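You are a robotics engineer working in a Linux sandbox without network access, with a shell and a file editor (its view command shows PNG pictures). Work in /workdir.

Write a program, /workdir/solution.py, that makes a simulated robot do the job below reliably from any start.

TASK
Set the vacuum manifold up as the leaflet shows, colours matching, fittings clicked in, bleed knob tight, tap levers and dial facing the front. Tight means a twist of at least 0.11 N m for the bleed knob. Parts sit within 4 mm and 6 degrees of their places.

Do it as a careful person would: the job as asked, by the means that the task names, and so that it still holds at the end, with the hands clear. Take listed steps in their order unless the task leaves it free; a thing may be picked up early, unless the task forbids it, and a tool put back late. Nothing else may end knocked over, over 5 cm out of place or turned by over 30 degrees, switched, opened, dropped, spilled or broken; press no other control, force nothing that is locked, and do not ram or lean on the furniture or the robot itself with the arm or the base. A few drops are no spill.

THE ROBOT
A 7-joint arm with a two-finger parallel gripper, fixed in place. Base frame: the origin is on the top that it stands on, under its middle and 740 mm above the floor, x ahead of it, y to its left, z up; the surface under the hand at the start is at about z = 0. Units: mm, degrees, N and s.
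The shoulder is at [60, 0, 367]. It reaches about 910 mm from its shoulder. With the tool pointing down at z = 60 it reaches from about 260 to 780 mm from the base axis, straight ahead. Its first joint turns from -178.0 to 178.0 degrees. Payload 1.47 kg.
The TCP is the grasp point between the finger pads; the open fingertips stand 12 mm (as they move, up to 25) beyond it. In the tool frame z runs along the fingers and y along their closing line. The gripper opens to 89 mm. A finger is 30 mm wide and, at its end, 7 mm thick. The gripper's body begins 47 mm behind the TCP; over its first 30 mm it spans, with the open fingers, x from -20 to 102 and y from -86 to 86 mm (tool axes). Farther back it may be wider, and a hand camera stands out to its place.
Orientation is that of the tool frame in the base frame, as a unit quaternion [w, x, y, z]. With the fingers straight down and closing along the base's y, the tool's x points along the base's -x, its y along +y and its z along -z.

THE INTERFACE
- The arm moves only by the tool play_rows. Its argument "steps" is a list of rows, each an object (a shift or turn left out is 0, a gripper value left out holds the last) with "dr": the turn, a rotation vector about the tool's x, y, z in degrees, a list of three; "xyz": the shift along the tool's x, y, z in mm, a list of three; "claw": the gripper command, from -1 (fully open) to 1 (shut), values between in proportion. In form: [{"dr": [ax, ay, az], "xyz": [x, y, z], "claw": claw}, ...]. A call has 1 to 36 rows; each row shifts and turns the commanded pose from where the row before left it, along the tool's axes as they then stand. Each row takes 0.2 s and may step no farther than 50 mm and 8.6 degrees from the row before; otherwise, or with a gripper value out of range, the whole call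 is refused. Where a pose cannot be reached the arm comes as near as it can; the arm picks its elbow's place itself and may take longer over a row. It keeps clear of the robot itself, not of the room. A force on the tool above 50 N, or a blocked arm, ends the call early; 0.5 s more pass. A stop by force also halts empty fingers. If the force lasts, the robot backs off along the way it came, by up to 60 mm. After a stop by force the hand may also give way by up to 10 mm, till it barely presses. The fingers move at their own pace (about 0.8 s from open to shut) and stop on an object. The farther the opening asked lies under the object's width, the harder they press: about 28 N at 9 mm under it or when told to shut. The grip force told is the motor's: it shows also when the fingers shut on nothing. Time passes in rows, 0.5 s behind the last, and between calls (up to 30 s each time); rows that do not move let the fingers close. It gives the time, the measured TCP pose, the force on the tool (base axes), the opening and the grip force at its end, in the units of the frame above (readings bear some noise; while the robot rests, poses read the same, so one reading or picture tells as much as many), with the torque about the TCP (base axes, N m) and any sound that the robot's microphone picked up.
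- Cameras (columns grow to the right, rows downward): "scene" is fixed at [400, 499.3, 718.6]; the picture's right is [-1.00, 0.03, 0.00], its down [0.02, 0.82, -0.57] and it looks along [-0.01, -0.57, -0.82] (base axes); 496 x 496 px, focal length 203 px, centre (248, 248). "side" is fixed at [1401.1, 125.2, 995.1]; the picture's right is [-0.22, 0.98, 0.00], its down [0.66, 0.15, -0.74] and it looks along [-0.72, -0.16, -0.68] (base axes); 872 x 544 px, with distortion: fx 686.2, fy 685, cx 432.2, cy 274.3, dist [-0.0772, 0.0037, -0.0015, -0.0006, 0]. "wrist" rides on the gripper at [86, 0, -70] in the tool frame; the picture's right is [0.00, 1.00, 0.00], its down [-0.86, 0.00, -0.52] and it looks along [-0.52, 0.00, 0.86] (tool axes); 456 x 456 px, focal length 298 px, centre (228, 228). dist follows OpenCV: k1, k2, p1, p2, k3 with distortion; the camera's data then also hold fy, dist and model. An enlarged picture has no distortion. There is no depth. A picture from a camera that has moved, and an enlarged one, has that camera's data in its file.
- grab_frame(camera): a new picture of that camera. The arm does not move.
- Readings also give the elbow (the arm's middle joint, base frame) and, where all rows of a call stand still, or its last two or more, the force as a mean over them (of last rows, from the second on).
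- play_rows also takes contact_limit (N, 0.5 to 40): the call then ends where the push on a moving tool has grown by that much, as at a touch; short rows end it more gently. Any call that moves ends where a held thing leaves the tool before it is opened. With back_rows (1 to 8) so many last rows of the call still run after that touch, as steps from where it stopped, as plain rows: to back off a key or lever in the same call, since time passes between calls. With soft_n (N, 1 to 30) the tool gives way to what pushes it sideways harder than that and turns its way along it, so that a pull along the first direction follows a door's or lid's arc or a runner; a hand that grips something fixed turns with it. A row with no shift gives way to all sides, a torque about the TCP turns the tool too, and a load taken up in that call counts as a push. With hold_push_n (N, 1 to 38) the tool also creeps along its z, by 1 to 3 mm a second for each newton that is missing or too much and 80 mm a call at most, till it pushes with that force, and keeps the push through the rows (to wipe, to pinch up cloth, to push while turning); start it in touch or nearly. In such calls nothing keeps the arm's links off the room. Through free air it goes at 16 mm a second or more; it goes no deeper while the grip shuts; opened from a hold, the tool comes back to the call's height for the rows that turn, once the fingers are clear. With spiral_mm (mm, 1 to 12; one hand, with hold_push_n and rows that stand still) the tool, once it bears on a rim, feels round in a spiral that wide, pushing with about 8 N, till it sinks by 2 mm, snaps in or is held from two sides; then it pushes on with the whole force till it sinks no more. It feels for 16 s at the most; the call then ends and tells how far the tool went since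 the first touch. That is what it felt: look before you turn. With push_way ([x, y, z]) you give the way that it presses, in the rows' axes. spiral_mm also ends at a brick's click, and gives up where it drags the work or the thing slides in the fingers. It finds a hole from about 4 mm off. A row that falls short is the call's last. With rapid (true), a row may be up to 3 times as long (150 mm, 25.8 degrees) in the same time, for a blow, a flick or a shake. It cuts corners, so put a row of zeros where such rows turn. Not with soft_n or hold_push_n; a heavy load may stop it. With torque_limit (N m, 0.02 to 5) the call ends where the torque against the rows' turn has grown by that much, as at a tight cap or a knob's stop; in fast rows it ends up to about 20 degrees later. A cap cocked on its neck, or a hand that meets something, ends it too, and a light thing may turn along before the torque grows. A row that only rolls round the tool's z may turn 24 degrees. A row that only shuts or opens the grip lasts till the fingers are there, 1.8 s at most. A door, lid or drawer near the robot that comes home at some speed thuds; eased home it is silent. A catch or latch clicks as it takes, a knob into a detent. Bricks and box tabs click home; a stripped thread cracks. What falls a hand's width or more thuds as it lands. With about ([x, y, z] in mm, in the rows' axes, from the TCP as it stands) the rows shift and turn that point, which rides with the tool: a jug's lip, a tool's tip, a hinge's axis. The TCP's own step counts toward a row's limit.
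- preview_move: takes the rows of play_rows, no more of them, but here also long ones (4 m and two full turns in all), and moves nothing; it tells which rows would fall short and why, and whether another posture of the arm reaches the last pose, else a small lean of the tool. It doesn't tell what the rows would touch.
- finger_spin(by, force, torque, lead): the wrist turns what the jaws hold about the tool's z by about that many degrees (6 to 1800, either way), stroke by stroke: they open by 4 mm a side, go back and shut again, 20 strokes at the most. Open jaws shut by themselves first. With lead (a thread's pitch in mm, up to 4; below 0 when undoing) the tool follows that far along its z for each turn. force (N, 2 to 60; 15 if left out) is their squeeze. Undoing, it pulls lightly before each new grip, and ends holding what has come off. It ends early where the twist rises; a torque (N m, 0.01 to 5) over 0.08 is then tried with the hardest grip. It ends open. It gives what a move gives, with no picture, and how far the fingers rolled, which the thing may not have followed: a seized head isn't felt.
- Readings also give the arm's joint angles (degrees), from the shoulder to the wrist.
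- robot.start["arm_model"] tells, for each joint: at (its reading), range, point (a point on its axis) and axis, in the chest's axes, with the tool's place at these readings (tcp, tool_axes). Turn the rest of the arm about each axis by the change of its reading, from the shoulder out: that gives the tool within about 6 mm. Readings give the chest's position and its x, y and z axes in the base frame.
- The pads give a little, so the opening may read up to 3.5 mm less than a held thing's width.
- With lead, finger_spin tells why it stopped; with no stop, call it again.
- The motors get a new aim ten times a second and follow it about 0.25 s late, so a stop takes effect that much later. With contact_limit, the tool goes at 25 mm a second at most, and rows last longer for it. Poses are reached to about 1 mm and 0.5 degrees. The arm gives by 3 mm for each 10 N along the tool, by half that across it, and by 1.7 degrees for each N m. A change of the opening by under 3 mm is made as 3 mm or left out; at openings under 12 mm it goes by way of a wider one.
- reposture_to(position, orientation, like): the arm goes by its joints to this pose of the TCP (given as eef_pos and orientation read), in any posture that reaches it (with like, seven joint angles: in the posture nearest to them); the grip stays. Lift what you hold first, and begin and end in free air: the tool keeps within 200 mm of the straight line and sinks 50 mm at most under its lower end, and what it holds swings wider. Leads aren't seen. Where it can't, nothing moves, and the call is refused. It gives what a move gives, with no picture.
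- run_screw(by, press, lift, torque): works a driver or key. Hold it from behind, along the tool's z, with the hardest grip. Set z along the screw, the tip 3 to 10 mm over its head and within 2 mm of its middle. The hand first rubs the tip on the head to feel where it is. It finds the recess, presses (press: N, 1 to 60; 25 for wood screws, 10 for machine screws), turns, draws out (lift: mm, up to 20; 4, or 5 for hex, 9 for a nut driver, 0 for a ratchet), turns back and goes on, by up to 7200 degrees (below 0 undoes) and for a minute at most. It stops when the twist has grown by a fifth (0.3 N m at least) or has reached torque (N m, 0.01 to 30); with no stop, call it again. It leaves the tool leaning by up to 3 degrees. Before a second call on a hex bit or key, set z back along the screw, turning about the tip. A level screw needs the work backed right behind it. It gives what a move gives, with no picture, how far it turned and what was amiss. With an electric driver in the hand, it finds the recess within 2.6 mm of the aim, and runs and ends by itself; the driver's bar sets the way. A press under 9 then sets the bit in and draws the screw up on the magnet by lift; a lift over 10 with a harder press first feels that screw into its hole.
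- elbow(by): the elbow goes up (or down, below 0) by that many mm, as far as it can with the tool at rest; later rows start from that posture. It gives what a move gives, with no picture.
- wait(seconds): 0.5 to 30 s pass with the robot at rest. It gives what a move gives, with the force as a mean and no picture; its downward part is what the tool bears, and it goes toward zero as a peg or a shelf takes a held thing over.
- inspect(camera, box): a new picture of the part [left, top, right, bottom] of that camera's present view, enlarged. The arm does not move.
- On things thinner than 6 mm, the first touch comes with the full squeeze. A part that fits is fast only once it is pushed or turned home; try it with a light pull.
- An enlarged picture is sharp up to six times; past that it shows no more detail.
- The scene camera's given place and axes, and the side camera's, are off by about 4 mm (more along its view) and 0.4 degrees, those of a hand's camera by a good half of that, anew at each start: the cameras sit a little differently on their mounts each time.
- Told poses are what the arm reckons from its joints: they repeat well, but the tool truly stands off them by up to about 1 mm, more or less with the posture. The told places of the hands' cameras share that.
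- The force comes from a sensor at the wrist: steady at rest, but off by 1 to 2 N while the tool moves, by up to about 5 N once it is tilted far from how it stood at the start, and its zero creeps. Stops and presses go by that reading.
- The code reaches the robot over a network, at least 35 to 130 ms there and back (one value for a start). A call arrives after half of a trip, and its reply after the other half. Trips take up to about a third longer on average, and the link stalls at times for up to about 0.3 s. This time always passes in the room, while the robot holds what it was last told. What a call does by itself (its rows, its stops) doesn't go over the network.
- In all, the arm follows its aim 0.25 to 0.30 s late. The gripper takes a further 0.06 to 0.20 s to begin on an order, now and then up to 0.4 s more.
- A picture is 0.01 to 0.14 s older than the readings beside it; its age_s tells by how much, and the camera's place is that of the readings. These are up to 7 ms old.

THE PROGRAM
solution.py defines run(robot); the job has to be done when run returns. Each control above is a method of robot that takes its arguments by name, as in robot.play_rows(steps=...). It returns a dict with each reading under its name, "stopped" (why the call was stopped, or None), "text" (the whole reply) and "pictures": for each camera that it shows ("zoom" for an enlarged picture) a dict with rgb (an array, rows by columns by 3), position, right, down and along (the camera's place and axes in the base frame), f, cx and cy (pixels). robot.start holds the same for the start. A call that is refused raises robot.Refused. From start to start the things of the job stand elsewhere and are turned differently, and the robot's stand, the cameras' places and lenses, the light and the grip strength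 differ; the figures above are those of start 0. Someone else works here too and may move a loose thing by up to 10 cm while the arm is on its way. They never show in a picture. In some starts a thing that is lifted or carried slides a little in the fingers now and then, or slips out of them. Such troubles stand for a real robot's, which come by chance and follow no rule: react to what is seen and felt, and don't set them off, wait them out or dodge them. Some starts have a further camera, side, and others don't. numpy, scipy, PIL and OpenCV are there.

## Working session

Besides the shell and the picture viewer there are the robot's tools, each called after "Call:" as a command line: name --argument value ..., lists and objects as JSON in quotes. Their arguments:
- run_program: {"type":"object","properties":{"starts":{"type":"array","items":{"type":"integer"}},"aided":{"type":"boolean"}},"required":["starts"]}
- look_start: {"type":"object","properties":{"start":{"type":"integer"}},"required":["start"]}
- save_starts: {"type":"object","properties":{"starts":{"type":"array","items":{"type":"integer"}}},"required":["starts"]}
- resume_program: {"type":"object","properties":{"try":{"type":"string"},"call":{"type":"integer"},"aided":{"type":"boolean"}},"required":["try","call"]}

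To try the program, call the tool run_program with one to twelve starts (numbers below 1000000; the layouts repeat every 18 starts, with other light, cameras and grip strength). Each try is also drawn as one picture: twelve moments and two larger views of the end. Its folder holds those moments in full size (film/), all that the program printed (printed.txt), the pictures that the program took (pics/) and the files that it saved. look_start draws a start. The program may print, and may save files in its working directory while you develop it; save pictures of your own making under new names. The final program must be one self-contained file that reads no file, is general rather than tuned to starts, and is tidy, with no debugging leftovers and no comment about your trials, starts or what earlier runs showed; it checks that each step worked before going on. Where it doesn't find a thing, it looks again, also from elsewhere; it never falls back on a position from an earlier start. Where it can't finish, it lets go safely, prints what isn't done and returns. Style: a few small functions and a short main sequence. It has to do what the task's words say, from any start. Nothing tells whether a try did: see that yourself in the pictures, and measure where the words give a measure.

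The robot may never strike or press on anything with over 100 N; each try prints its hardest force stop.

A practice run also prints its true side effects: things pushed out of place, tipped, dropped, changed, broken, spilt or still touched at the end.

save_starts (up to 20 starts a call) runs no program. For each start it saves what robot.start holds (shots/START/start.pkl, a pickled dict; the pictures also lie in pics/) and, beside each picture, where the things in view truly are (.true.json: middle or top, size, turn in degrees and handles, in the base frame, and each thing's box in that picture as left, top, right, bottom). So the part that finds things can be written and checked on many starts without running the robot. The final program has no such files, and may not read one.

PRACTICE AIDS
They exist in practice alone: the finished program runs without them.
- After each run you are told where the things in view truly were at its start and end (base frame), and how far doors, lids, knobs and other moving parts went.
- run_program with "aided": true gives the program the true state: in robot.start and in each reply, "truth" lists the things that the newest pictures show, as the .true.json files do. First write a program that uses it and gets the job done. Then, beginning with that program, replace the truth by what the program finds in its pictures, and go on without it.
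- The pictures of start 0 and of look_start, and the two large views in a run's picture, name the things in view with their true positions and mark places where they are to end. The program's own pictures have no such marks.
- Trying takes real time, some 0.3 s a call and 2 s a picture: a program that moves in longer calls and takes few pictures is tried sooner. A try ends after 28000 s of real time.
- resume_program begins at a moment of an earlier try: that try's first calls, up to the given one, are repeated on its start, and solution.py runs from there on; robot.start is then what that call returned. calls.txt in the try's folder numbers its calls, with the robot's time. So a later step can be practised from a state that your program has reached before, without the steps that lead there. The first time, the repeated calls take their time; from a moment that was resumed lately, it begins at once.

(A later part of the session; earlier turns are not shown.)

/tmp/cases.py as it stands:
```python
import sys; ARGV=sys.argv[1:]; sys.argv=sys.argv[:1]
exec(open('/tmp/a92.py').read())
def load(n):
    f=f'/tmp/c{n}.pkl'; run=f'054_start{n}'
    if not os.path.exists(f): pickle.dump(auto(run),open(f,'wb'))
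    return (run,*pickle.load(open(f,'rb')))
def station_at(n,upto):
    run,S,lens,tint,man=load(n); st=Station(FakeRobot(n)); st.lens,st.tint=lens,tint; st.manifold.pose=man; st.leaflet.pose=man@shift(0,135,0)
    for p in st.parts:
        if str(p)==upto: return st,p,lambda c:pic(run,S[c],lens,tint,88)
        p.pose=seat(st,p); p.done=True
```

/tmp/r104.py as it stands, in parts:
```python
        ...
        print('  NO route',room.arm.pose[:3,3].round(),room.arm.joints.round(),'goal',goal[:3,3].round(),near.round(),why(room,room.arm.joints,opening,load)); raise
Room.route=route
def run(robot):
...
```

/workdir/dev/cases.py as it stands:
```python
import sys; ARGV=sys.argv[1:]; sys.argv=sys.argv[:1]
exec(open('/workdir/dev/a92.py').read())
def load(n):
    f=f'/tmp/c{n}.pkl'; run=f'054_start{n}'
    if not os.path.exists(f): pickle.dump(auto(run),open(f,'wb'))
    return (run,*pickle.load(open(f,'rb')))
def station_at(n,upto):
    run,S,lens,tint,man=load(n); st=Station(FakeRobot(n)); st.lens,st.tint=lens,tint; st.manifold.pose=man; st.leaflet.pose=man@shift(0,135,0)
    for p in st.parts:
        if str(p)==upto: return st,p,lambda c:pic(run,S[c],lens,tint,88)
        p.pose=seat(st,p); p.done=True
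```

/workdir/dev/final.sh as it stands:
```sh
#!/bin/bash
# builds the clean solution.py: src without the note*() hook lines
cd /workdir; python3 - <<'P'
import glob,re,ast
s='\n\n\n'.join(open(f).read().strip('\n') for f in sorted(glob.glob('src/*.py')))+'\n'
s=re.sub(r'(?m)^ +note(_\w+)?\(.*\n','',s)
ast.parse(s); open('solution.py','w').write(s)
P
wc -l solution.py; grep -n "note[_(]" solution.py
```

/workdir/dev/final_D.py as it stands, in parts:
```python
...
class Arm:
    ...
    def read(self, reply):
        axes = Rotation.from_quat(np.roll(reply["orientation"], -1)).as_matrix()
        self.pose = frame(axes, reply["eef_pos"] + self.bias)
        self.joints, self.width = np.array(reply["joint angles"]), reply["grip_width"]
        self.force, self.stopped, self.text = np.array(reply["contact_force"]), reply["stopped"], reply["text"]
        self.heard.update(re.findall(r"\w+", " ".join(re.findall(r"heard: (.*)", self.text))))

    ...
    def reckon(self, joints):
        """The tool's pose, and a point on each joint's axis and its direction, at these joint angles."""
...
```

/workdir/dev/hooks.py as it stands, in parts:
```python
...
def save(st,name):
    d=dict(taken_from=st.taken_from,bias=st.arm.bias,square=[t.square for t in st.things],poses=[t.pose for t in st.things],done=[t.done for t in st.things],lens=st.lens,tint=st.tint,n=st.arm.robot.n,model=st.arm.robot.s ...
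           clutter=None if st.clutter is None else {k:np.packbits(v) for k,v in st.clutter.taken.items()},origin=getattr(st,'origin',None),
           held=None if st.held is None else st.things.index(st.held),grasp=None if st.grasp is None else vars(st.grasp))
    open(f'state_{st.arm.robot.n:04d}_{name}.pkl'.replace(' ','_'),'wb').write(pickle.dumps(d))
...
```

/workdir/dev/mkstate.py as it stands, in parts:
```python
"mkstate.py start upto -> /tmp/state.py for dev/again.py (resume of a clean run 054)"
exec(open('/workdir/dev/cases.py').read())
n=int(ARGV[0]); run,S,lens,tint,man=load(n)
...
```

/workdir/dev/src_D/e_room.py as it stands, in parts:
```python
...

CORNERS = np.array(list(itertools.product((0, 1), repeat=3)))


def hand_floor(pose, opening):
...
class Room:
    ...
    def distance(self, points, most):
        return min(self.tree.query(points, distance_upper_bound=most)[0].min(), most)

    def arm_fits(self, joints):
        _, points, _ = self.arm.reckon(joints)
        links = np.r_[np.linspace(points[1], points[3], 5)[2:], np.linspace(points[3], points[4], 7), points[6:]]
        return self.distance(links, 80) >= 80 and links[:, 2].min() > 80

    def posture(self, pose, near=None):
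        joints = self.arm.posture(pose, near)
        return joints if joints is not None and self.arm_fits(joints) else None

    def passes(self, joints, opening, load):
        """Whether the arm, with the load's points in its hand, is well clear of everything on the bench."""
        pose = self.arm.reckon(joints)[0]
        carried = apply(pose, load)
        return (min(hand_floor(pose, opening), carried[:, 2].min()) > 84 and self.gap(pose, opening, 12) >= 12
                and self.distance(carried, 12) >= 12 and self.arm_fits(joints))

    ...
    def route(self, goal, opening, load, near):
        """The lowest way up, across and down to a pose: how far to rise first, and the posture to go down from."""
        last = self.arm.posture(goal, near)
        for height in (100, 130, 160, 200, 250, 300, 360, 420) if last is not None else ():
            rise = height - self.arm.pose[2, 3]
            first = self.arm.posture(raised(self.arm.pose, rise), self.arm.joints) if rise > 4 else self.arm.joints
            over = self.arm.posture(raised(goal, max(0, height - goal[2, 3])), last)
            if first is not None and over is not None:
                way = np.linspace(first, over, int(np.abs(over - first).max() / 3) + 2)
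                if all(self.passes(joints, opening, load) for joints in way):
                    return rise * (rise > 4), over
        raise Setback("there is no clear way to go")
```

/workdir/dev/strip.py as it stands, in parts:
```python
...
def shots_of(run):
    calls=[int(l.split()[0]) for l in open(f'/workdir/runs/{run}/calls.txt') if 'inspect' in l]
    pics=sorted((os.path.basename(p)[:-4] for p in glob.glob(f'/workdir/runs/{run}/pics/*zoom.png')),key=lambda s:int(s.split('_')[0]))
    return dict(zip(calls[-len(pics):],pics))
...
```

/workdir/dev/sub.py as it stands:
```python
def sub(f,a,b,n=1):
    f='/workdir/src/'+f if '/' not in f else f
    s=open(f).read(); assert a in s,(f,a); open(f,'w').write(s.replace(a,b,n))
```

```bash
cd /workdir; python3 - <<'E'
exec(open('/workdir/dev/sub.py').read())
sub('e_room.py','''    def arm_fits(self, joints):
        _, points, _ = self.arm.reckon(joints)''','''    def arm_gap(self, joints):
        """The least distance between the middle of the arm's links and anything else, up to 90 mm."""
        _, points, _ = self.arm.reckon(joints)''')
sub('e_room.py','return self.distance(links, 80) >= 80 and links[:, 2].min() > 80','return min(self.distance(links, 90), links[:, 2].min())')
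sub('e_room.py','joints is not None and self.arm_fits(joints) else None','joints is not None and self.arm_gap(joints) > ARM_ROOM else None')
sub('e_room.py','def passes(self, joints, opening, load):','def passes(self, joints, opening, load, arm_room=ARM_ROOM):')
sub('e_room.py','>= 12 and self.arm_fits(joints))','>= 12 and self.arm_gap(joints) > arm_room)')
sub('e_room.py','''and the posture to go down from."""
        last = self.arm.posture(goal, near)
''','''and the posture to go down from.

        An arm that has got into a tight spot may leave it by a way that is hardly tighter.
        """
        last, arm_room = self.arm.posture(goal, near), np.clip(self.arm_gap(self.arm.joints) - 5, 50, ARM_ROOM)
''')
sub('e_room.py','all(self.passes(joints, opening, load) for joints in way)','all(self.passes(joints, opening, load, arm_room) for joints in way)')
sub('e_room.py','''CORNERS = np.array(list(itertools.product((0, 1), repeat=3)))
''','''CORNERS = np.array(list(itertools.product((0, 1), repeat=3)))
ARM_ROOM = 80
''')
E
grep -n arm_fits src/* dev/hooks.py
sed -i '/^plain_call=/,$d' /tmp/r104.py; sed -i 's/^Room.route=route/#/' /tmp/r104.py
bash dev/build.sh dev/hooks.py /tmp/r104.py
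export OMP_NUM_THREADS=1; cat > /tmp/t17.py <<'E'
exec(open('/workdir/dev/cases.py').read())
from PIL import Image
run='059_start'+ARGV[0]; S=shots_of(run); c=sorted(S); a,b=int(ARGV[1]),int(ARGV[2])
singles=[k for k in c if k-1 not in S and k+1 not in S and a<=k<=b][:35]
ims=[]
for k in singles:
    im=np.array(Image.open(f'/workdir/runs/{run}/pics/{S[k]}.png').convert('RGB')); im=cv2.resize(im,(190,190),interpolation=cv2.INTER_AREA)
    cv2.putText(im,str(k),(4,16),0,.6,(255,0,255),2); ims.append(im)
ims+=[ims[0]*0]*(-len(ims)%7)
Image.fromarray(np.vstack([np.hstack(ims[i:i+7]) for i in range(0,len(ims),7)])).save('/tmp/m3.png')
E
python3 /tmp/t17.py 113 70 420
```

```text
2061 solution.py
```

Call:
resume_program --try "059_start104" --call 55

```text
start 104: the program ran to its end; ended at 75 s after 13 calls; force stops 0; side effects: none; picture: runs/063_start104/film.png
truly, at the start (base frame, mm): vial carrier middle [253.0, -760.0, 38.0], turned -179.0 degrees; manifold lid middle [167.0, -653.0, 22.0], turned 177.0 degrees; red vial middle [-116.0, -185.0, 30.0], turned 43.0 degrees; yellow vial middle [301.0, -13.0, 30.0], turned 153.0 degrees; green vial middle [24.0, -343.0, 30.0], turned 138.0 degrees; blue vial middle [258.0, -587.0, 30.0], turned 41.0 degrees; red tap middle [58.0, -191.0, 28.0], turned 89.0 degrees; red cartridge middle [338.0, -381.0, 9.0], turned 77.0 degrees; yellow tap middle [110.0, -192.0, 28.0], turned 89.0 degrees; yellow cartridge middle [292.0, -180.0, 9.0], turned 95.0 degrees; green tap middle [162.0, -193.0, 28.0], turned 89.0 degrees; green cartridge middle [259.0, -22.0, 9.0], turned 57.0 degrees; blue tap middle [214.0, -194.0, 28.0], turned 89.0 degrees; blue cartridge middle [255.0, -213.0, 9.0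], turned -119.0 degrees; brass hose nipple middle [294.0, -344.0, 8.0], turned 156.0 degrees; small dial gauge middle [378.0, -518.0, 11.0], turned 166.0 degrees
truly, at the end (base frame, mm): vial carrier middle [253.0, -760.0, 38.0], turned -179.0 degrees; manifold lid middle [167.0, -653.0, 22.0], turned 177.0 degrees; red vial middle [-116.0, -185.0, 30.0], turned 43.0 degrees; yellow vial middle [301.0, -13.0, 30.0], turned 153.0 degrees; green vial middle [24.0, -343.0, 30.0], turned 138.0 degrees; blue vial middle [258.0, -587.0, 30.0], turned 41.0 degrees; red tap middle [58.0, -191.0, 28.0], turned 89.0 degrees; red cartridge middle [338.0, -381.0, 9.0], turned 77.0 degrees; yellow tap middle [110.0, -192.0, 28.0], turned 89.0 degrees; yellow cartridge middle [292.0, -180.0, 9.0], turned 95.0 degrees; green tap middle [162.0, -193.0, 28.0], turned 89.0 degrees; green cartridge middle [259.0, -22.0, 9.0], turned 57.0 degrees; blue tap middle [214.0, -194.0, 28.0], turned 89.0 degrees; blue cartridge middle [255.0, -213.0, 9.0], turned -119.0 degrees; brass hose nipple middle [294.0, -344.0, 8.0], turned 156.0 degrees; small dial gauge middle [378.0, -518.0, 11.0], turned 166.0 degrees
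[ -65.8   -9.4   -1.9  126.    18.    78.5 -133.6]
spot 370 -40
False
spot 200 60
True
spot -20 60
True
```

View /tmp/m3.png

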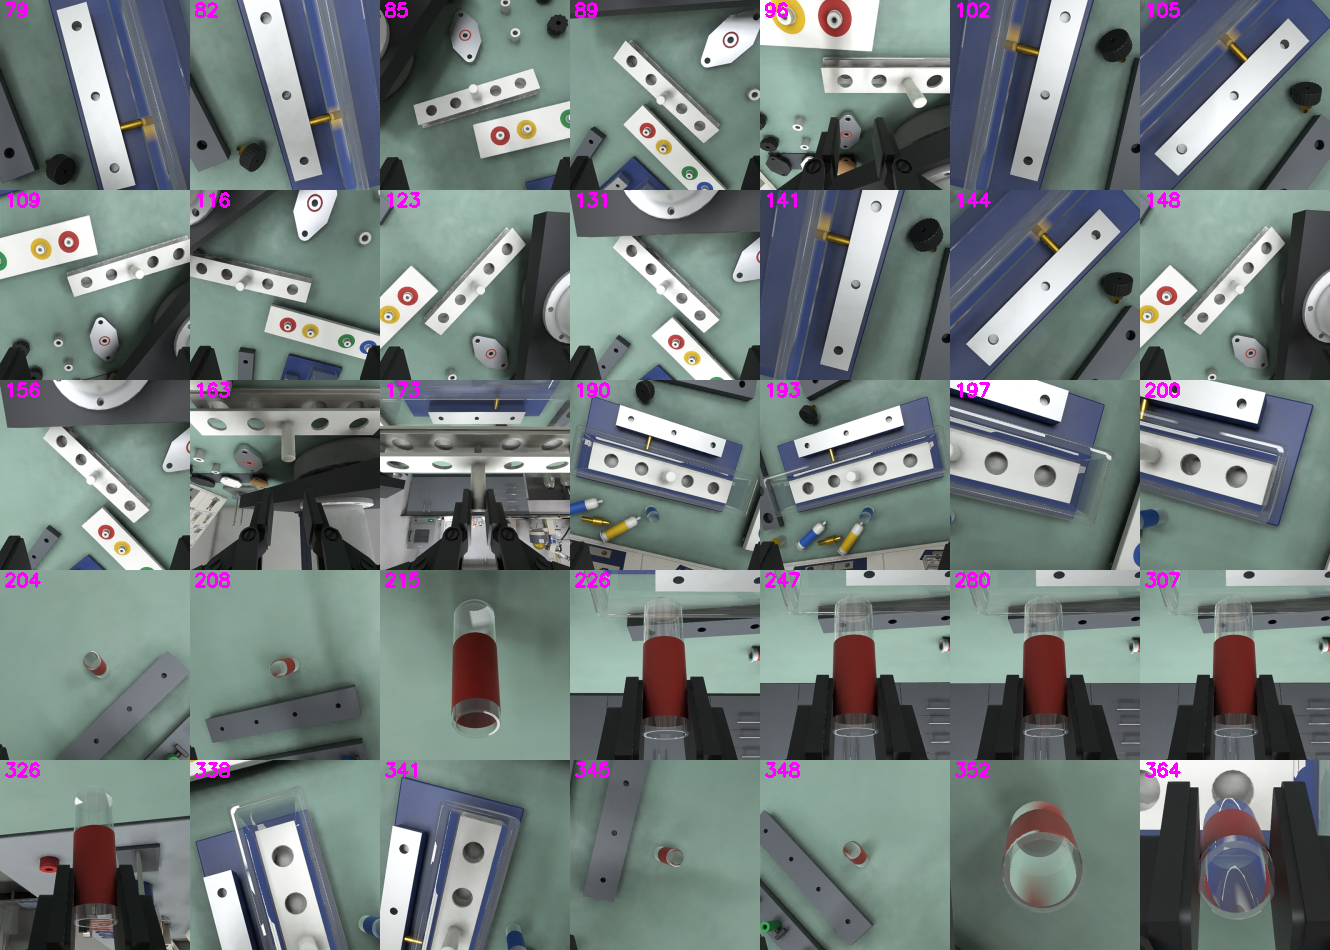

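```bash
cd /workdir; cp dev/final_D.py solution.py
```

```text
(no output)
```

```bash
cd /workdir; bash dev/final.sh; python3 dev/lint.py; diff dev/final_D.py solution.py; awk 'length>120' solution.py | wc -l; cp solution.py dev/final_E.py; rm -rf dev/src_E; cp -r src dev/src_E
```

```text
1946 solution.py
once only ['run', '__str__']
undefined {'tries'}
attrs never read set()
176 functions; longest [(26, 'find_edges'), (26, 'outline_samples'), (27, 'tighten'), (30, 'likeness'), (33, 'fit')]
883a884
> ARM_ROOM = 80
967c968,969
<     def arm_fits(self, joints):
---
>     def arm_gap(self, joints):
>         """The least distance between the middle of the arm's links and anything else, up to 90 mm."""
970c972
<         return self.distance(links, 80) >= 80 and links[:, 2].min() > 80
---
>         return min(self.distance(links, 90), links[:, 2].min())
974c976
<         return joints if joints is not None and self.arm_fits(joints) else None
---
>         return joints if joints is not None and self.arm_gap(joints) > ARM_ROOM else None
976c978
<     def passes(self, joints, opening, load):
---
>     def passes(self, joints, opening, load, arm_room=ARM_ROOM):
981c983
<                 and self.distance(carried, 12) >= 12 and self.arm_fits(joints))
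---
>                 and self.distance(carried, 12) >= 12 and self.arm_gap(joints) > arm_room)
997,998c999,1003
<         """The lowest way up, across and down to a pose: how far to rise first, and the posture to go down from."""
<         last = self.arm.posture(goal, near)
---
>         """The lowest way up, across and down to a pose: how far to rise first, and the posture to go down from.
> 
>         An arm that has got into a tight spot may leave it by a way that is hardly tighter.
>         """
>         last, arm_room = self.arm.posture(goal, near), np.clip(self.arm_gap(self.arm.joints) - 5, 50, ARM_ROOM)
1005c1010
<                 if all(self.passes(joints, opening, load) for joints in way):
---
>                 if all(self.passes(joints, opening, load, arm_room) for joints in way):
0
```

Call:
run_program --starts '[115,116,117,118,119,120,121,122,123,124,125,126]'

```text
start 115: the program ran to its end; ended at 2506 s after 1457 calls; force stops 0; side effects: none; picture: runs/064_start115/film.png
truly, at the start (base frame, mm): vial carrier middle [410.0, 185.0, 38.0], turned 38.0 degrees; manifold lid middle [370.0, 21.0, 22.0], turned 45.0 degrees; red vial middle [696.0, -157.0, 30.0], turned 171.0 degrees; yellow vial middle [817.0, -368.0, 30.0], turned 98.0 degrees; green vial middle [380.0, -326.0, 30.0], turned 15.0 degrees; blue vial middle [583.0, -273.0, 30.0], turned -60.0 degrees; red tap middle [701.0, -276.0, 28.0], turned -46.0 degrees; red cartridge middle [558.0, -470.0, 9.0], turned -168.0 degrees; yellow tap middle [663.0, -312.0, 28.0], turned -46.0 degrees; yellow cartridge middle [772.0, -218.0, 9.0], turned -132.0 degrees; green tap middle [626.0, -349.0, 28.0], turned -46.0 degrees; green cartridge middle [784.0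, -398.0, 9.0], turned -73.0 degrees; blue tap middle [588.0, -385.0, 28.0], turned -46.0 degrees; blue cartridge middle [503.0, -387.0, 9.0], turned -107.0 degrees; brass hose nipple middle [355.0, -276.0, 8.0], turned 56.0 degrees; small dial gauge middle [279.0, -168.0, 11.0], turned 36.0 degrees
truly, at the end (base frame, mm): vial carrier middle [518.0, -119.0, 55.0], turned 135.0 degrees; manifold lid middle [517.0, -121.0, 99.0], turned -45.0 degrees; red vial middle [462.0, -63.0, 51.0], turned -125.0 degrees; yellow vial middle [493.0, -94.0, 51.0], turned -110.0 degrees; green vial middle [542.0, -145.0, 51.0], turned 113.0 degrees; blue vial middle [573.0, -177.0, 51.0], turned 20.0 degrees; red tap middle [457.0, -67.0, 130.0], turned -44.0 degrees; red cartridge middle [460.0, -64.0, 175.0], turned 52.0 degrees; yellow tap middle [488.0, -99.0, 130.0], turned -44.0 degrees; yellow cartridge middle [491.0, -95.0, 175.0], turned 36.0 degrees; green tap middle [538.0, -150.0, 130.0], turned -45.0 degrees; green cartridge middle [542.0, -146.0, 175.0], turned -24.0 degrees; blue tap middle [569.0, -181.0, 130.0], turned -46.0 degrees; blue cartridge middle [573.0, -178.0, 175.0], turned 45.0 degrees; brass hose nipple middle [424.0, -117.0, 45.0], turned -108.0 degrees; small dial gauge middle [471.0, -164.0, 53.0], turned -46.0 degrees
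The manifold is set up.

start 116: the program ran to its end; ended at 2521 s after 1575 calls; force stops 1, the hardest at 50 N; side effects: none; picture: runs/064_start116/film.png
truly, at the start (base frame, mm): vial carrier middle [680.0, 463.0, 38.0], turned -52.0 degrees; manifold lid middle [622.0, 353.0, 22.0], turned -49.0 degrees; red vial middle [279.0, -164.0, 30.0], turned -149.0 degrees; yellow vial middle [478.0, 464.0, 30.0], turned -101.0 degrees; green vial middle [438.0, -25.0, 30.0], turned 14.0 degrees; blue vial middle [553.0, 90.0, 30.0], turned 160.0 degrees; red tap middle [360.0, 1.0, 28.0], turned -135.0 degrees; red cartridge middle [444.0, 441.0, 9.0], turned -101.0 degrees; yellow tap middle [323.0, 38.0, 28.0], turned -135.0 degrees; yellow cartridge middle [346.0, -118.0, 9.0], turned 169.0 degrees; green tap middle [269.0, 44.0, 11.0], turned 139.0 degrees; green cartridge middle [278.0, 238.0, 9.0], turned 148.0 degrees; blue tap middle [250.0, 112.0, 28.0], turned -135.0 degrees; blue cartridge middle [229.0, 191.0, 9.0], turned 115.0 degrees; brass hose nipple middle [637.0, 204.0, 8.0], turned -49.0 degrees; small dial gauge middle [319.0, 279.0, 11.0], turned 168.0 degrees
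truly, at the end (base frame, mm): vial carrier middle [518.0, 189.0, 55.0], turned 45.0 degrees; manifold lid middle [517.0, 188.0, 99.0], turned -135.0 degrees; red vial middle [575.0, 246.0, 51.0], turned -152.0 degrees; yellow vial middle [544.0, 215.0, 51.0], turned 159.0 degrees; green vial middle [492.0, 164.0, 51.0], turned -22.0 degrees; blue vial middle [461.0, 133.0, 51.0], turned 115.0 degrees; red tap middle [570.0, 248.0, 130.0], turned -135.0 degrees; red cartridge middle [573.0, 245.0, 175.0], turned 90.0 degrees; yellow tap middle [539.0, 217.0, 130.0], turned -135.0 degrees; yellow cartridge middle [542.0, 214.0, 175.0], turned -103.0 degrees; green tap middle [488.0, 166.0, 130.0], turned -135.0 degrees; green cartridge middle [491.0, 163.0, 175.0], turned -45.0 degrees; blue tap middle [456.0, 135.0, 130.0], turned -136.0 degrees; blue cartridge middle [459.0, 132.0, 175.0], turned -63.0 degrees; brass hose nipple middle [518.0, 282.0, 45.0], turned 60.0 degrees; small dial gauge middle [472.0, 235.0, 53.0], turned -135.0 degrees
Setback: the carrier has moved.
Setback: the hand was held up (stopped in row 3: the held thing left the tool; the commanded pose is now the measured one).
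Setback: the hand was held up (stopped in row 4: the force on the tool changed by as much as was asked; the commanded pose now lies on the row's line, as far along as the tool got).
Setback: the hand was held up (stopped in row 9: the force on the tool changed by as much as was asked; the commanded pose now lies on the row's line, as far along as the tool got).
The manifold is set up.

start 117: the program ran to its end; ended at 2507 s after 1475 calls; force stops 1, the hardest at 50 N; side effects: none; picture: runs/064_start117/film.png
truly, at the start (base frame, mm): vial carrier middle [66.0, 320.0, 38.0], turned 103.0 degrees; manifold lid middle [168.0, 248.0, 22.0], turned 89.0 degrees; red vial middle [430.0, 356.0, 30.0], turned -109.0 degrees; yellow vial middle [661.0, 449.0, 30.0], turned 155.0 degrees; green vial middle [487.0, 354.0, 30.0], turned -31.0 degrees; blue vial middle [501.0, 96.0, 30.0], turned 64.0 degrees; red tap middle [612.0, 295.0, 28.0], turned -1.0 degrees; red cartridge middle [714.0, 205.0, 9.0], turned 66.0 degrees; yellow tap middle [611.0, 243.0, 28.0], turned -1.0 degrees; yellow cartridge middle [703.0, 267.0, 9.0], turned -94.0 degrees; green tap middle [611.0, 191.0, 28.0], turned -1.0 degrees; green cartridge middle [373.0, 99.0, 9.0], turned 1.0 degrees; blue tap middle [610.0, 139.0, 28.0], turned -1.0 degrees; blue cartridge middle [757.0, 169.0, 9.0], turned -77.0 degrees; brass hose nipple middle [236.0, 123.0, 8.0], turned 139.0 degrees; small dial gauge middle [458.0, 23.0, 11.0], turned -45.0 degrees
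truly, at the end (base frame, mm): vial carrier middle [350.0, 282.0, 55.0], turned 0.0 degrees; manifold lid middle [349.0, 282.0, 99.0], turned 0.0 degrees; red vial middle [270.0, 283.0, 51.0], turned -86.0 degrees; yellow vial middle [313.0, 281.0, 51.0], turned 22.0 degrees; green vial middle [386.0, 282.0, 51.0], turned 15.0 degrees; blue vial middle [430.0, 281.0, 51.0], turned 151.0 degrees; red tap middle [269.0, 277.0, 130.0], turned 0.0 degrees; red cartridge middle [269.0, 282.0, 175.0], turned 75.0 degrees; yellow tap middle [313.0, 277.0, 130.0], turned 0.0 degrees; yellow cartridge middle [313.0, 281.0, 175.0], turned 97.0 degrees; green tap middle [385.0, 277.0, 130.0], turned 1.0 degrees; green cartridge middle [385.0, 281.0, 175.0], turned 98.0 degrees; blue tap middle [429.0, 276.0, 130.0], turned 0.0 degrees; blue cartridge middle [429.0, 281.0, 175.0], turned 91.0 degrees; brass hose nipple middle [284.0, 217.0, 45.0], turned -84.0 degrees; small dial gauge middle [350.0, 217.0, 53.0], turned 0.0 degrees
The manifold is set up.

start 118: the program ran to its end; ended at 2600 s after 1588 calls; force stops 1, the hardest at 50 N; side effects: none; picture: runs/064_start118/film.png
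truly, at the start (base frame, mm): vial carrier middle [95.0, 314.0, 38.0], turned 86.0 degrees; manifold lid middle [209.0, 236.0, 22.0], turned 90.0 degrees; red vial middle [377.0, 379.0, 30.0], turned -71.0 degrees; yellow vial middle [624.0, 375.0, 30.0], turned -143.0 degrees; green vial middle [511.0, 389.0, 30.0], turned -71.0 degrees; blue vial middle [618.0, -4.0, 30.0], turned -177.0 degrees; red tap middle [650.0, 311.0, 28.0], turned 0.0 degrees; red cartridge middle [557.0, 112.0, 9.0], turned 107.0 degrees; yellow tap middle [650.0, 259.0, 28.0], turned 0.0 degrees; yellow cartridge middle [697.0, 376.0, 9.0], turned -157.0 degrees; green tap middle [650.0, 207.0, 28.0], turned 0.0 degrees; green cartridge middle [690.0, 127.0, 9.0], turned 120.0 degrees; blue tap middle [650.0, 155.0, 28.0], turned 0.0 degrees; blue cartridge middle [440.0, 381.0, 9.0], turned 156.0 degrees; brass hose nipple middle [518.0, 345.0, 8.0], turned 149.0 degrees; small dial gauge middle [647.0, 93.0, 11.0], turned 68.0 degrees
truly, at the end (base frame, mm): vial carrier middle [400.0, 282.0, 55.0], turned -179.0 degrees; manifold lid middle [399.0, 282.0, 99.0], turned 0.0 degrees; red vial middle [319.0, 281.0, 51.0], turned -39.0 degrees; yellow vial middle [364.0, 281.0, 51.0], turned -89.0 degrees; green vial middle [436.0, 282.0, 51.0], turned -27.0 degrees; blue vial middle [480.0, 282.0, 51.0], turned -128.0 degrees; red tap middle [319.0, 277.0, 130.0], turned 0.0 degrees; red cartridge middle [319.0, 282.0, 175.0], turned 90.0 degrees; yellow tap middle [363.0, 277.0, 130.0], turned 0.0 degrees; yellow cartridge middle [363.0, 282.0, 175.0], turned 83.0 degrees; green tap middle [435.0, 278.0, 130.0], turned 1.0 degrees; green cartridge middle [435.0, 283.0, 175.0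], turned 73.0 degrees; blue tap middle [479.0, 278.0, 130.0], turned 0.0 degrees; blue cartridge middle [479.0, 283.0, 175.0], turned 83.0 degrees; brass hose nipple middle [334.0, 217.0, 45.0], turned -90.0 degrees; small dial gauge middle [400.0, 218.0, 53.0], turned 1.0 degrees
The manifold is set up.

start 119: the program ran to its end; ended at 2766 s after 1654 calls; force stops 1, the hardest at 50 N; side effects: none; picture: runs/064_start119/film.png
truly, at the start (base frame, mm): vial carrier middle [44.0, 384.0, 38.0], turned 93.0 degrees; manifold lid middle [165.0, 216.0, 22.0], turned 91.0 degrees; red vial middle [366.0, 378.0, 30.0], turned -54.0 degrees; yellow vial middle [583.0, 103.0, 30.0], turned 18.0 degrees; green vial middle [738.0, 142.0, 30.0], turned 108.0 degrees; blue vial middle [460.0, 30.0, 30.0], turned 7.0 degrees; red tap middle [604.0, 313.0, 28.0], turned 2.0 degrees; red cartridge middle [475.0, 357.0, 9.0], turned -7.0 degrees; yellow tap middle [575.0, 264.0, 7.0], turned 172.0 degrees; yellow cartridge middle [762.0, 274.0, 9.0], turned 154.0 degrees; green tap middle [607.0, 209.0, 28.0], turned 2.0 degrees; green cartridge middle [628.0, 388.0, 9.0], turned -143.0 degrees; blue tap middle [608.0, 157.0, 28.0], turned 2.0 degrees; blue cartridge middle [717.0, 297.0, 9.0], turned -77.0 degrees; brass hose nipple middle [394.0, 81.0, 8.0], turned -149.0 degrees; small dial gauge middle [523.0, 28.0, 11.0], turned -128.0 degrees
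truly, at the end (base frame, mm): vial carrier middle [350.0, 282.0, 55.0], turned 0.0 degrees; manifold lid middle [350.0, 282.0, 99.0], turned 0.0 degrees; red vial middle [270.0, 283.0, 51.0], turned -21.0 degrees; yellow vial middle [315.0, 283.0, 51.0], turned 95.0 degrees; green vial middle [387.0, 283.0, 51.0], turned -178.0 degrees; blue vial middle [431.0, 282.0, 51.0], turned 107.0 degrees; red tap middle [270.0, 277.0, 130.0], turned 0.0 degrees; red cartridge middle [270.0, 282.0, 175.0], turned 23.0 degrees; yellow tap middle [314.0, 277.0, 130.0], turned 1.0 degrees; yellow cartridge middle [314.0, 282.0, 175.0], turned 113.0 degrees; green tap middle [386.0, 277.0, 130.0], turned 1.0 degrees; green cartridge middle [386.0, 282.0, 175.0], turned 81.0 degrees; blue tap middle [430.0, 277.0, 130.0], turned 0.0 degrees; blue cartridge middle [429.0, 281.0, 175.0], turned 112.0 degrees; brass hose nipple middle [284.0, 217.0, 45.0], turned -90.0 degrees; small dial gauge middle [350.0, 217.0, 53.0], turned 0.0 degrees
The manifold is set up.

start 120: the program ran to its end; ended at 2324 s after 1413 calls; force stops 0; side effects: none; picture: runs/064_start120/film.png
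truly, at the start (base frame, mm): vial carrier middle [241.0, 88.0, 38.0], turned 41.0 degrees; manifold lid middle [307.0, 21.0, 22.0], turned 48.0 degrees; red vial middle [677.0, -449.0, 30.0], turned -154.0 degrees; yellow vial middle [601.0, -375.0, 30.0], turned -20.0 degrees; green vial middle [750.0, -350.0, 30.0], turned -150.0 degrees; blue vial middle [360.0, -251.0, 30.0], turned 70.0 degrees; red tap middle [710.0, -197.0, 28.0], turned -43.0 degrees; red cartridge middle [825.0, -218.0, 9.0], turned 69.0 degrees; yellow tap middle [674.0, -235.0, 28.0], turned -43.0 degrees; yellow cartridge middle [505.0, -446.0, 9.0], turned -137.0 degrees; green tap middle [638.0, -273.0, 28.0], turned -43.0 degrees; green cartridge middle [832.0, -173.0, 9.0], turned 14.0 degrees; blue tap middle [602.0, -311.0, 28.0], turned -43.0 degrees; blue cartridge middle [566.0, 13.0, 9.0], turned -134.0 degrees; brass hose nipple middle [291.0, -194.0, 8.0], turned 159.0 degrees; small dial gauge middle [481.0, -410.0, 11.0], turned -168.0 degrees
truly, at the end (base frame, mm): vial carrier middle [518.0, -49.0, 55.0], turned 135.0 degrees; manifold lid middle [517.0, -47.0, 99.0], turned -45.0 degrees; red vial middle [462.0, 8.0, 51.0], turned 67.0 degrees; yellow vial middle [493.0, -24.0, 51.0], turned 62.0 degrees; green vial middle [543.0, -74.0, 51.0], turned 102.0 degrees; blue vial middle [574.0, -105.0, 51.0], turned 155.0 degrees; red tap middle [457.0, 7.0, 130.0], turned -45.0 degrees; red cartridge middle [460.0, 10.0, 175.0], turned 51.0 degrees; yellow tap middle [488.0, -25.0, 130.0], turned -45.0 degrees; yellow cartridge middle [491.0, -21.0, 175.0], turned 45.0 degrees; green tap middle [539.0, -76.0, 130.0], turned -44.0 degrees; green cartridge middle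 [542.0, -72.0, 175.0], turned 67.0 degrees; blue tap middle [570.0, -107.0, 130.0], turned -45.0 degrees; blue cartridge middle [574.0, -103.0, 175.0], turned 38.0 degrees; brass hose nipple middle [425.0, -47.0, 45.0], turned -106.0 degrees; small dial gauge middle [472.0, -94.0, 53.0], turned -46.0 degrees
The manifold is set up.

start 121: the program ran to its end; ended at 2422 s after 1457 calls; force stops 0; side effects: none; picture: runs/064_start121/film.png
truly, at the start (base frame, mm): vial carrier middle [212.0, 137.0, 38.0], turned 36.0 degrees; manifold lid middle [295.0, 89.0, 22.0], turned 47.0 degrees; red vial middle [409.0, 83.0, 30.0], turned 86.0 degrees; yellow vial middle [692.0, -333.0, 30.0], turned 43.0 degrees; green vial middle [754.0, -360.0, 30.0], turned 62.0 degrees; blue vial middle [590.0, -51.0, 30.0], turned 177.0 degrees; red tap middle [658.0, -178.0, 28.0], turned -43.0 degrees; red cartridge middle [772.0, -197.0, 9.0], turned -12.0 degrees; yellow tap middle [623.0, -217.0, 28.0], turned -43.0 degrees; yellow cartridge middle [412.0, -272.0, 9.0], turned 57.0 degrees; green tap middle [588.0, -255.0, 28.0], turned -43.0 degrees; green cartridge middle [498.0, -417.0, 8.0], turned 109.0 degrees; blue tap middle [528.0, -322.0, 7.0], turned 48.0 degrees; blue cartridge middle [747.0, -272.0, 9.0], turned 76.0 degrees; brass hose nipple middle [442.0, -227.0, 8.0], turned 78.0 degrees; small dial gauge middle [534.0, -1.0, 11.0], turned -43.0 degrees
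truly, at the end (base frame, mm): vial carrier middle [446.0, -48.0, 55.0], turned -45.0 degrees; manifold lid middle [446.0, -48.0, 99.0], turned -45.0 degrees; red vial middle [391.0, 9.0, 51.0], turned 100.0 degrees; yellow vial middle [422.0, -23.0, 51.0], turned 115.0 degrees; green vial middle [472.0, -73.0, 51.0], turned -50.0 degrees; blue vial middle [504.0, -105.0, 51.0], turned -115.0 degrees; red tap middle [386.0, 6.0, 130.0], turned -45.0 degrees; red cartridge middle [390.0, 9.0, 175.0], turned 15.0 degrees; yellow tap middle [417.0, -26.0, 130.0], turned -45.0 degrees; yellow cartridge middle [421.0, -22.0, 175.0], turned 15.0 degrees; green tap middle [468.0, -77.0, 130.0], turned -45.0 degrees; green cartridge middle [471.0, -73.0, 175.0], turned 8.0 degrees; blue tap middle [499.0, -108.0, 130.0], turned -45.0 degrees; blue cartridge middle [502.0, -105.0, 175.0], turned -7.0 degrees; brass hose nipple middle [354.0, -47.0, 45.0], turned -132.0 degrees; small dial gauge middle [400.0, -94.0, 53.0], turned -45.0 degrees
The manifold is set up.

start 122: the program ran to its end; ended at 2293 s after 1436 calls; force stops 1, the hardest at 50 N; side effects: none; picture: runs/064_start122/film.png
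truly, at the start (base frame, mm): vial carrier middle [253.0, -760.0, 38.0], turned -179.0 degrees; manifold lid middle [167.0, -653.0, 22.0], turned 177.0 degrees; red vial middle [-116.0, -185.0, 30.0], turned 43.0 degrees; yellow vial middle [301.0, -13.0, 30.0], turned 153.0 degrees; green vial middle [24.0, -343.0, 30.0], turned 138.0 degrees; blue vial middle [258.0, -587.0, 30.0], turned 41.0 degrees; red tap middle [58.0, -191.0, 28.0], turned 89.0 degrees; red cartridge middle [338.0, -381.0, 9.0], turned 77.0 degrees; yellow tap middle [110.0, -192.0, 28.0], turned 89.0 degrees; yellow cartridge middle [292.0, -180.0, 9.0], turned 95.0 degrees; green tap middle [162.0, -193.0, 28.0], turned 89.0 degrees; green cartridge middle [259.0, -22.0, 9.0], turned 57.0 degrees; blue tap middle [214.0, -194.0, 28.0], turned 89.0 degrees; blue cartridge middle [255.0, -213.0, 9.0], turned -119.0 degrees; brass hose nipple middle [294.0, -344.0, 8.0], turned 156.0 degrees; small dial gauge middle [378.0, -518.0, 11.0], turned 166.0 degrees
truly, at the end (base frame, mm): vial carrier middle [119.0, -450.0, 55.0], turned 90.0 degrees; manifold lid middle [117.0, -450.0, 99.0], turned 90.0 degrees; red vial middle [119.0, -530.0, 51.0], turned 160.0 degrees; yellow vial middle [118.0, -486.0, 51.0], turned 159.0 degrees; green vial middle [118.0, -414.0, 51.0], turned -104.0 degrees; blue vial middle [117.0, -370.0, 51.0], turned 116.0 degrees; red tap middle [122.0, -530.0, 130.0], turned 89.0 degrees; red cartridge middle [117.0, -530.0, 175.0], turned -180.0 degrees; yellow tap middle [122.0, -486.0, 130.0], turned 90.0 degrees; yellow cartridge middle [117.0, -486.0, 175.0], turned 158.0 degrees; green tap middle [122.0, -414.0, 130.0], turned 88.0 degrees; green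 cartridge middle [117.0, -413.0, 175.0], turned -14.0 degrees; blue tap middle [122.0, -370.0, 130.0], turned 89.0 degrees; blue cartridge middle [117.0, -369.0, 175.0], turned -16.0 degrees; brass hose nipple middle [183.0, -516.0, 45.0], turned -44.0 degrees; small dial gauge middle [183.0, -450.0, 53.0], turned 90.0 degrees
The manifold is set up.

start 123: the program ran to its end; ended at 2639 s after 1637 calls; force stops 1, the hardest at 50 N; side effects: none; picture: runs/064_start123/film.png
truly, at the start (base frame, mm): vial carrier middle [54.0, 411.0, 38.0], turned 89.0 degrees; manifold lid middle [138.0, 341.0, 22.0], turned 87.0 degrees; red vial middle [755.0, 295.0, 30.0], turned 122.0 degrees; yellow vial middle [241.0, 123.0, 30.0], turned 51.0 degrees; green vial middle [374.0, 406.0, 30.0], turned -43.0 degrees; blue vial middle [537.0, 119.0, 30.0], turned 70.0 degrees; red tap middle [594.0, 371.0, 28.0], turned -2.0 degrees; red cartridge middle [736.0, 163.0, 9.0], turned -25.0 degrees; yellow tap middle [593.0, 319.0, 28.0], turned -2.0 degrees; yellow cartridge middle [635.0, 291.0, 8.0], turned 170.0 degrees; green tap middle [591.0, 267.0, 28.0], turned -2.0 degrees; green cartridge middle [705.0, 396.0, 9.0], turned 99.0 degrees; blue tap middle [589.0, 215.0, 28.0], turned -2.0 degrees; blue cartridge middle [708.0, 322.0, 9.0], turned -105.0 degrees; brass hose nipple middle [294.0, 154.0, 8.0], turned -85.0 degrees; small dial gauge middle [441.0, 86.0, 11.0], turned 157.0 degrees
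truly, at the end (base frame, mm): vial carrier middle [351.0, 332.0, 55.0], turned 0.0 degrees; manifold lid middle [351.0, 331.0, 99.0], turned 0.0 degrees; red vial middle [271.0, 332.0, 51.0], turned 7.0 degrees; yellow vial middle [315.0, 332.0, 51.0], turned 111.0 degrees; green vial middle [387.0, 332.0, 51.0], turned -23.0 degrees; blue vial middle [430.0, 331.0, 51.0], turned 151.0 degrees; red tap middle [271.0, 325.0, 130.0], turned 0.0 degrees; red cartridge middle [271.0, 330.0, 175.0], turned 90.0 degrees; yellow tap middle [315.0, 326.0, 130.0], turned 0.0 degrees; yellow cartridge middle [315.0, 331.0, 175.0], turned 81.0 degrees; green tap middle [387.0, 326.0, 130.0], turned 1.0 degrees; green cartridge middle [387.0, 331.0, 175.0], turned 38.0 degrees; blue tap middle [431.0, 326.0, 130.0], turned 1.0 degrees; blue cartridge middle [431.0, 331.0, 175.0], turned 82.0 degrees; brass hose nipple middle [284.0, 267.0, 45.0], turned -60.0 degrees; small dial gauge middle [350.0, 267.0, 53.0], turned 0.0 degrees
Setback: the fingers did not shut on the gauge as they should.
Setback: the hand was held up (stopped in row 5: the force on the tool changed by as much as was asked; the commanded pose now lies on the row's line, as far along as the tool got).
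The manifold is set up.

start 124: the program ran to its end; ended at 2549 s after 1595 calls; force stops 1, the hardest at 50 N; side effects: none; picture: runs/064_start124/film.png
truly, at the start (base frame, mm): vial carrier middle [131.0, 331.0, 38.0], turned 87.0 degrees; manifold lid middle [213.0, 242.0, 22.0], turned 96.0 degrees; red vial middle [583.0, 435.0, 30.0], turned -21.0 degrees; yellow vial middle [426.0, 57.0, 30.0], turned -92.0 degrees; green vial middle [488.0, 80.0, 30.0], turned -146.0 degrees; blue vial middle [787.0, 398.0, 30.0], turned 110.0 degrees; red tap middle [661.0, 255.0, 28.0], turned -3.0 degrees; red cartridge middle [796.0, 338.0, 9.0], turned -37.0 degrees; yellow tap middle [659.0, 203.0, 28.0], turned -3.0 degrees; yellow cartridge middle [654.0, 318.0, 8.0], turned 42.0 degrees; green tap middle [656.0, 151.0, 28.0], turned -3.0 degrees; green cartridge middle [542.0, 426.0, 9.0], turned -2.0 degrees; blue tap middle [653.0, 99.0, 28.0], turned -3.0 degrees; blue cartridge middle [798.0, 239.0, 9.0], turned 2.0 degrees; brass hose nipple middle [430.0, 423.0, 8.0], turned -168.0 degrees; small dial gauge middle [387.0, 126.0, 11.0], turned -63.0 degrees
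truly, at the end (base frame, mm): vial carrier middle [400.0, 332.0, 55.0], turned 180.0 degrees; manifold lid middle [400.0, 330.0, 99.0], turned 0.0 degrees; red vial middle [319.0, 333.0, 51.0], turned 30.0 degrees; yellow vial middle [364.0, 332.0, 51.0], turned -9.0 degrees; green vial middle [436.0, 332.0, 51.0], turned -64.0 degrees; blue vial middle [481.0, 332.0, 51.0], turned -101.0 degrees; red tap middle [320.0, 325.0, 130.0], turned 0.0 degrees; red cartridge middle [320.0, 330.0, 175.0], turned 82.0 degrees; yellow tap middle [364.0, 325.0, 130.0], turned 1.0 degrees; yellow cartridge middle [364.0, 330.0, 175.0], turned 67.0 degrees; green tap middle [436.0, 325.0, 130.0], turned 1.0 degrees; green cartridge middle [436.0, 329.0, 175.0], turned 72.0 degrees; blue tap middle [480.0, 325.0, 130.0], turned -1.0 degrees; blue cartridge middle [480.0, 329.0, 175.0], turned 95.0 degrees; brass hose nipple middle [334.0, 267.0, 45.0], turned -86.0 degrees; small dial gauge middle [400.0, 267.0, 53.0], turned 0.0 degrees
The manifold is set up.

start 125: the program ran to its end; ended at 2461 s after 1553 calls; force stops 0; side effects: none; picture: runs/064_start125/film.png
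truly, at the start (base frame, mm): vial carrier middle [-9.0, 308.0, 38.0], turned 93.0 degrees; manifold lid middle [116.0, 297.0, 22.0], turned 90.0 degrees; red vial middle [571.0, 132.0, 30.0], turned 34.0 degrees; yellow vial middle [581.0, 486.0, 30.0], turned 129.0 degrees; green vial middle [399.0, 195.0, 30.0], turned 20.0 degrees; blue vial middle [498.0, 66.0, 30.0], turned 17.0 degrees; red tap middle [536.0, 357.0, 28.0], turned 1.0 degrees; red cartridge middle [651.0, 231.0, 9.0], turned -93.0 degrees; yellow tap middle [537.0, 305.0, 28.0], turned 1.0 degrees; yellow cartridge middle [658.0, 432.0, 9.0], turned 0.0 degrees; green tap middle [538.0, 253.0, 28.0], turned 1.0 degrees; green cartridge middle [697.0, 276.0, 9.0], turned -178.0 degrees; blue tap middle [539.0, 201.0, 28.0], turned 1.0 degrees; blue cartridge middle [438.0, 103.0, 9.0], turned 87.0 degrees; brass hose nipple middle [262.0, 422.0, 8.0], turned -77.0 degrees; small dial gauge middle [326.0, 146.0, 11.0], turned 57.0 degrees
truly, at the end (base frame, mm): vial carrier middle [301.0, 332.0, 55.0], turned 0.0 degrees; manifold lid middle [299.0, 331.0, 99.0], turned -1.0 degrees; red vial middle [221.0, 331.0, 51.0], turned 115.0 degrees; yellow vial middle [265.0, 331.0, 51.0], turned -178.0 degrees; green vial middle [337.0, 331.0, 51.0], turned 77.0 degrees; blue vial middle [381.0, 332.0, 51.0], turned 102.0 degrees; red tap middle [219.0, 327.0, 130.0], turned 0.0 degrees; red cartridge middle [219.0, 332.0, 175.0], turned 39.0 degrees; yellow tap middle [263.0, 326.0, 130.0], turned 0.0 degrees; yellow cartridge middle [263.0, 331.0, 175.0], turned 60.0 degrees; green tap middle [336.0, 326.0, 130.0], turned 4.0 degrees; green cartridge middle [335.0, 330.0, 175.0], turned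 37.0 degrees; blue tap middle [379.0, 325.0, 130.0], turned -1.0 degrees; blue cartridge middle [379.0, 330.0, 175.0], turned 92.0 degrees; brass hose nipple middle [234.0, 267.0, 45.0], turned -90.0 degrees; small dial gauge middle [300.0, 267.0, 53.0], turned 0.0 degrees
The manifold is set up.

start 126: the program ran to its end; ended at 2342 s after 1448 calls; force stops 0; side effects: none; picture: runs/064_start126/film.png
truly, at the start (base frame, mm): vial carrier middle [770.0, -81.0, 38.0], turned -94.0 degrees; manifold lid middle [678.0, -222.0, 22.0], turned -88.0 degrees; red vial middle [441.0, -41.0, 30.0], turned -175.0 degrees; yellow vial middle [477.0, 23.0, 30.0], turned -148.0 degrees; green vial middle [98.0, -160.0, 30.0], turned 165.0 degrees; blue vial middle [317.0, -25.0, 30.0], turned -172.0 degrees; red tap middle [263.0, -267.0, 28.0], turned 180.0 degrees; red cartridge middle [378.0, -349.0, 9.0], turned 39.0 degrees; yellow tap middle [263.0, -215.0, 28.0], turned 180.0 degrees; yellow cartridge middle [191.0, -353.0, 9.0], turned 19.0 degrees; green tap middle [263.0, -163.0, 28.0], turned 180.0 degrees; green cartridge middle [134.0, -255.0, 9.0], turned -128.0 degrees; blue tap middle [264.0, -111.0, 28.0], turned 180.0 degrees; blue cartridge middle [197.0, -53.0, 9.0], turned 124.0 degrees; brass hose nipple middle [481.0, -308.0, 8.0], turned 115.0 degrees; small dial gauge middle [347.0, 54.0, 11.0], turned 104.0 degrees
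truly, at the end (base frame, mm): vial carrier middle [499.0, -232.0, 55.0], turned -180.0 degrees; manifold lid middle [499.0, -233.0, 99.0], turned -180.0 degrees; red vial middle [579.0, -232.0, 51.0], turned 99.0 degrees; yellow vial middle [535.0, -233.0, 51.0], turned 110.0 degrees; green vial middle [464.0, -233.0, 51.0], turned 174.0 degrees; blue vial middle [419.0, -232.0, 51.0], turned 110.0 degrees; red tap middle [579.0, -228.0, 130.0], turned 180.0 degrees; red cartridge middle [578.0, -233.0, 175.0], turned -112.0 degrees; yellow tap middle [535.0, -228.0, 130.0], turned 180.0 degrees; yellow cartridge middle [534.0, -233.0, 175.0], turned -90.0 degrees; green tap middle [463.0, -228.0, 130.0], turned 180.0 degrees; green cartridge middle [462.0, -232.0, 175.0], turned -91.0 degrees; blue tap middle [419.0, -228.0, 130.0], turned 180.0 degrees; blue cartridge middle [418.0, -232.0, 175.0], turned -61.0 degrees; brass hose nipple middle [566.0, -167.0, 45.0], turned 46.0 degrees; small dial gauge middle [500.0, -167.0, 53.0], turned 180.0 degrees
Setback: there is no clear way to go.
The manifold is set up.
```

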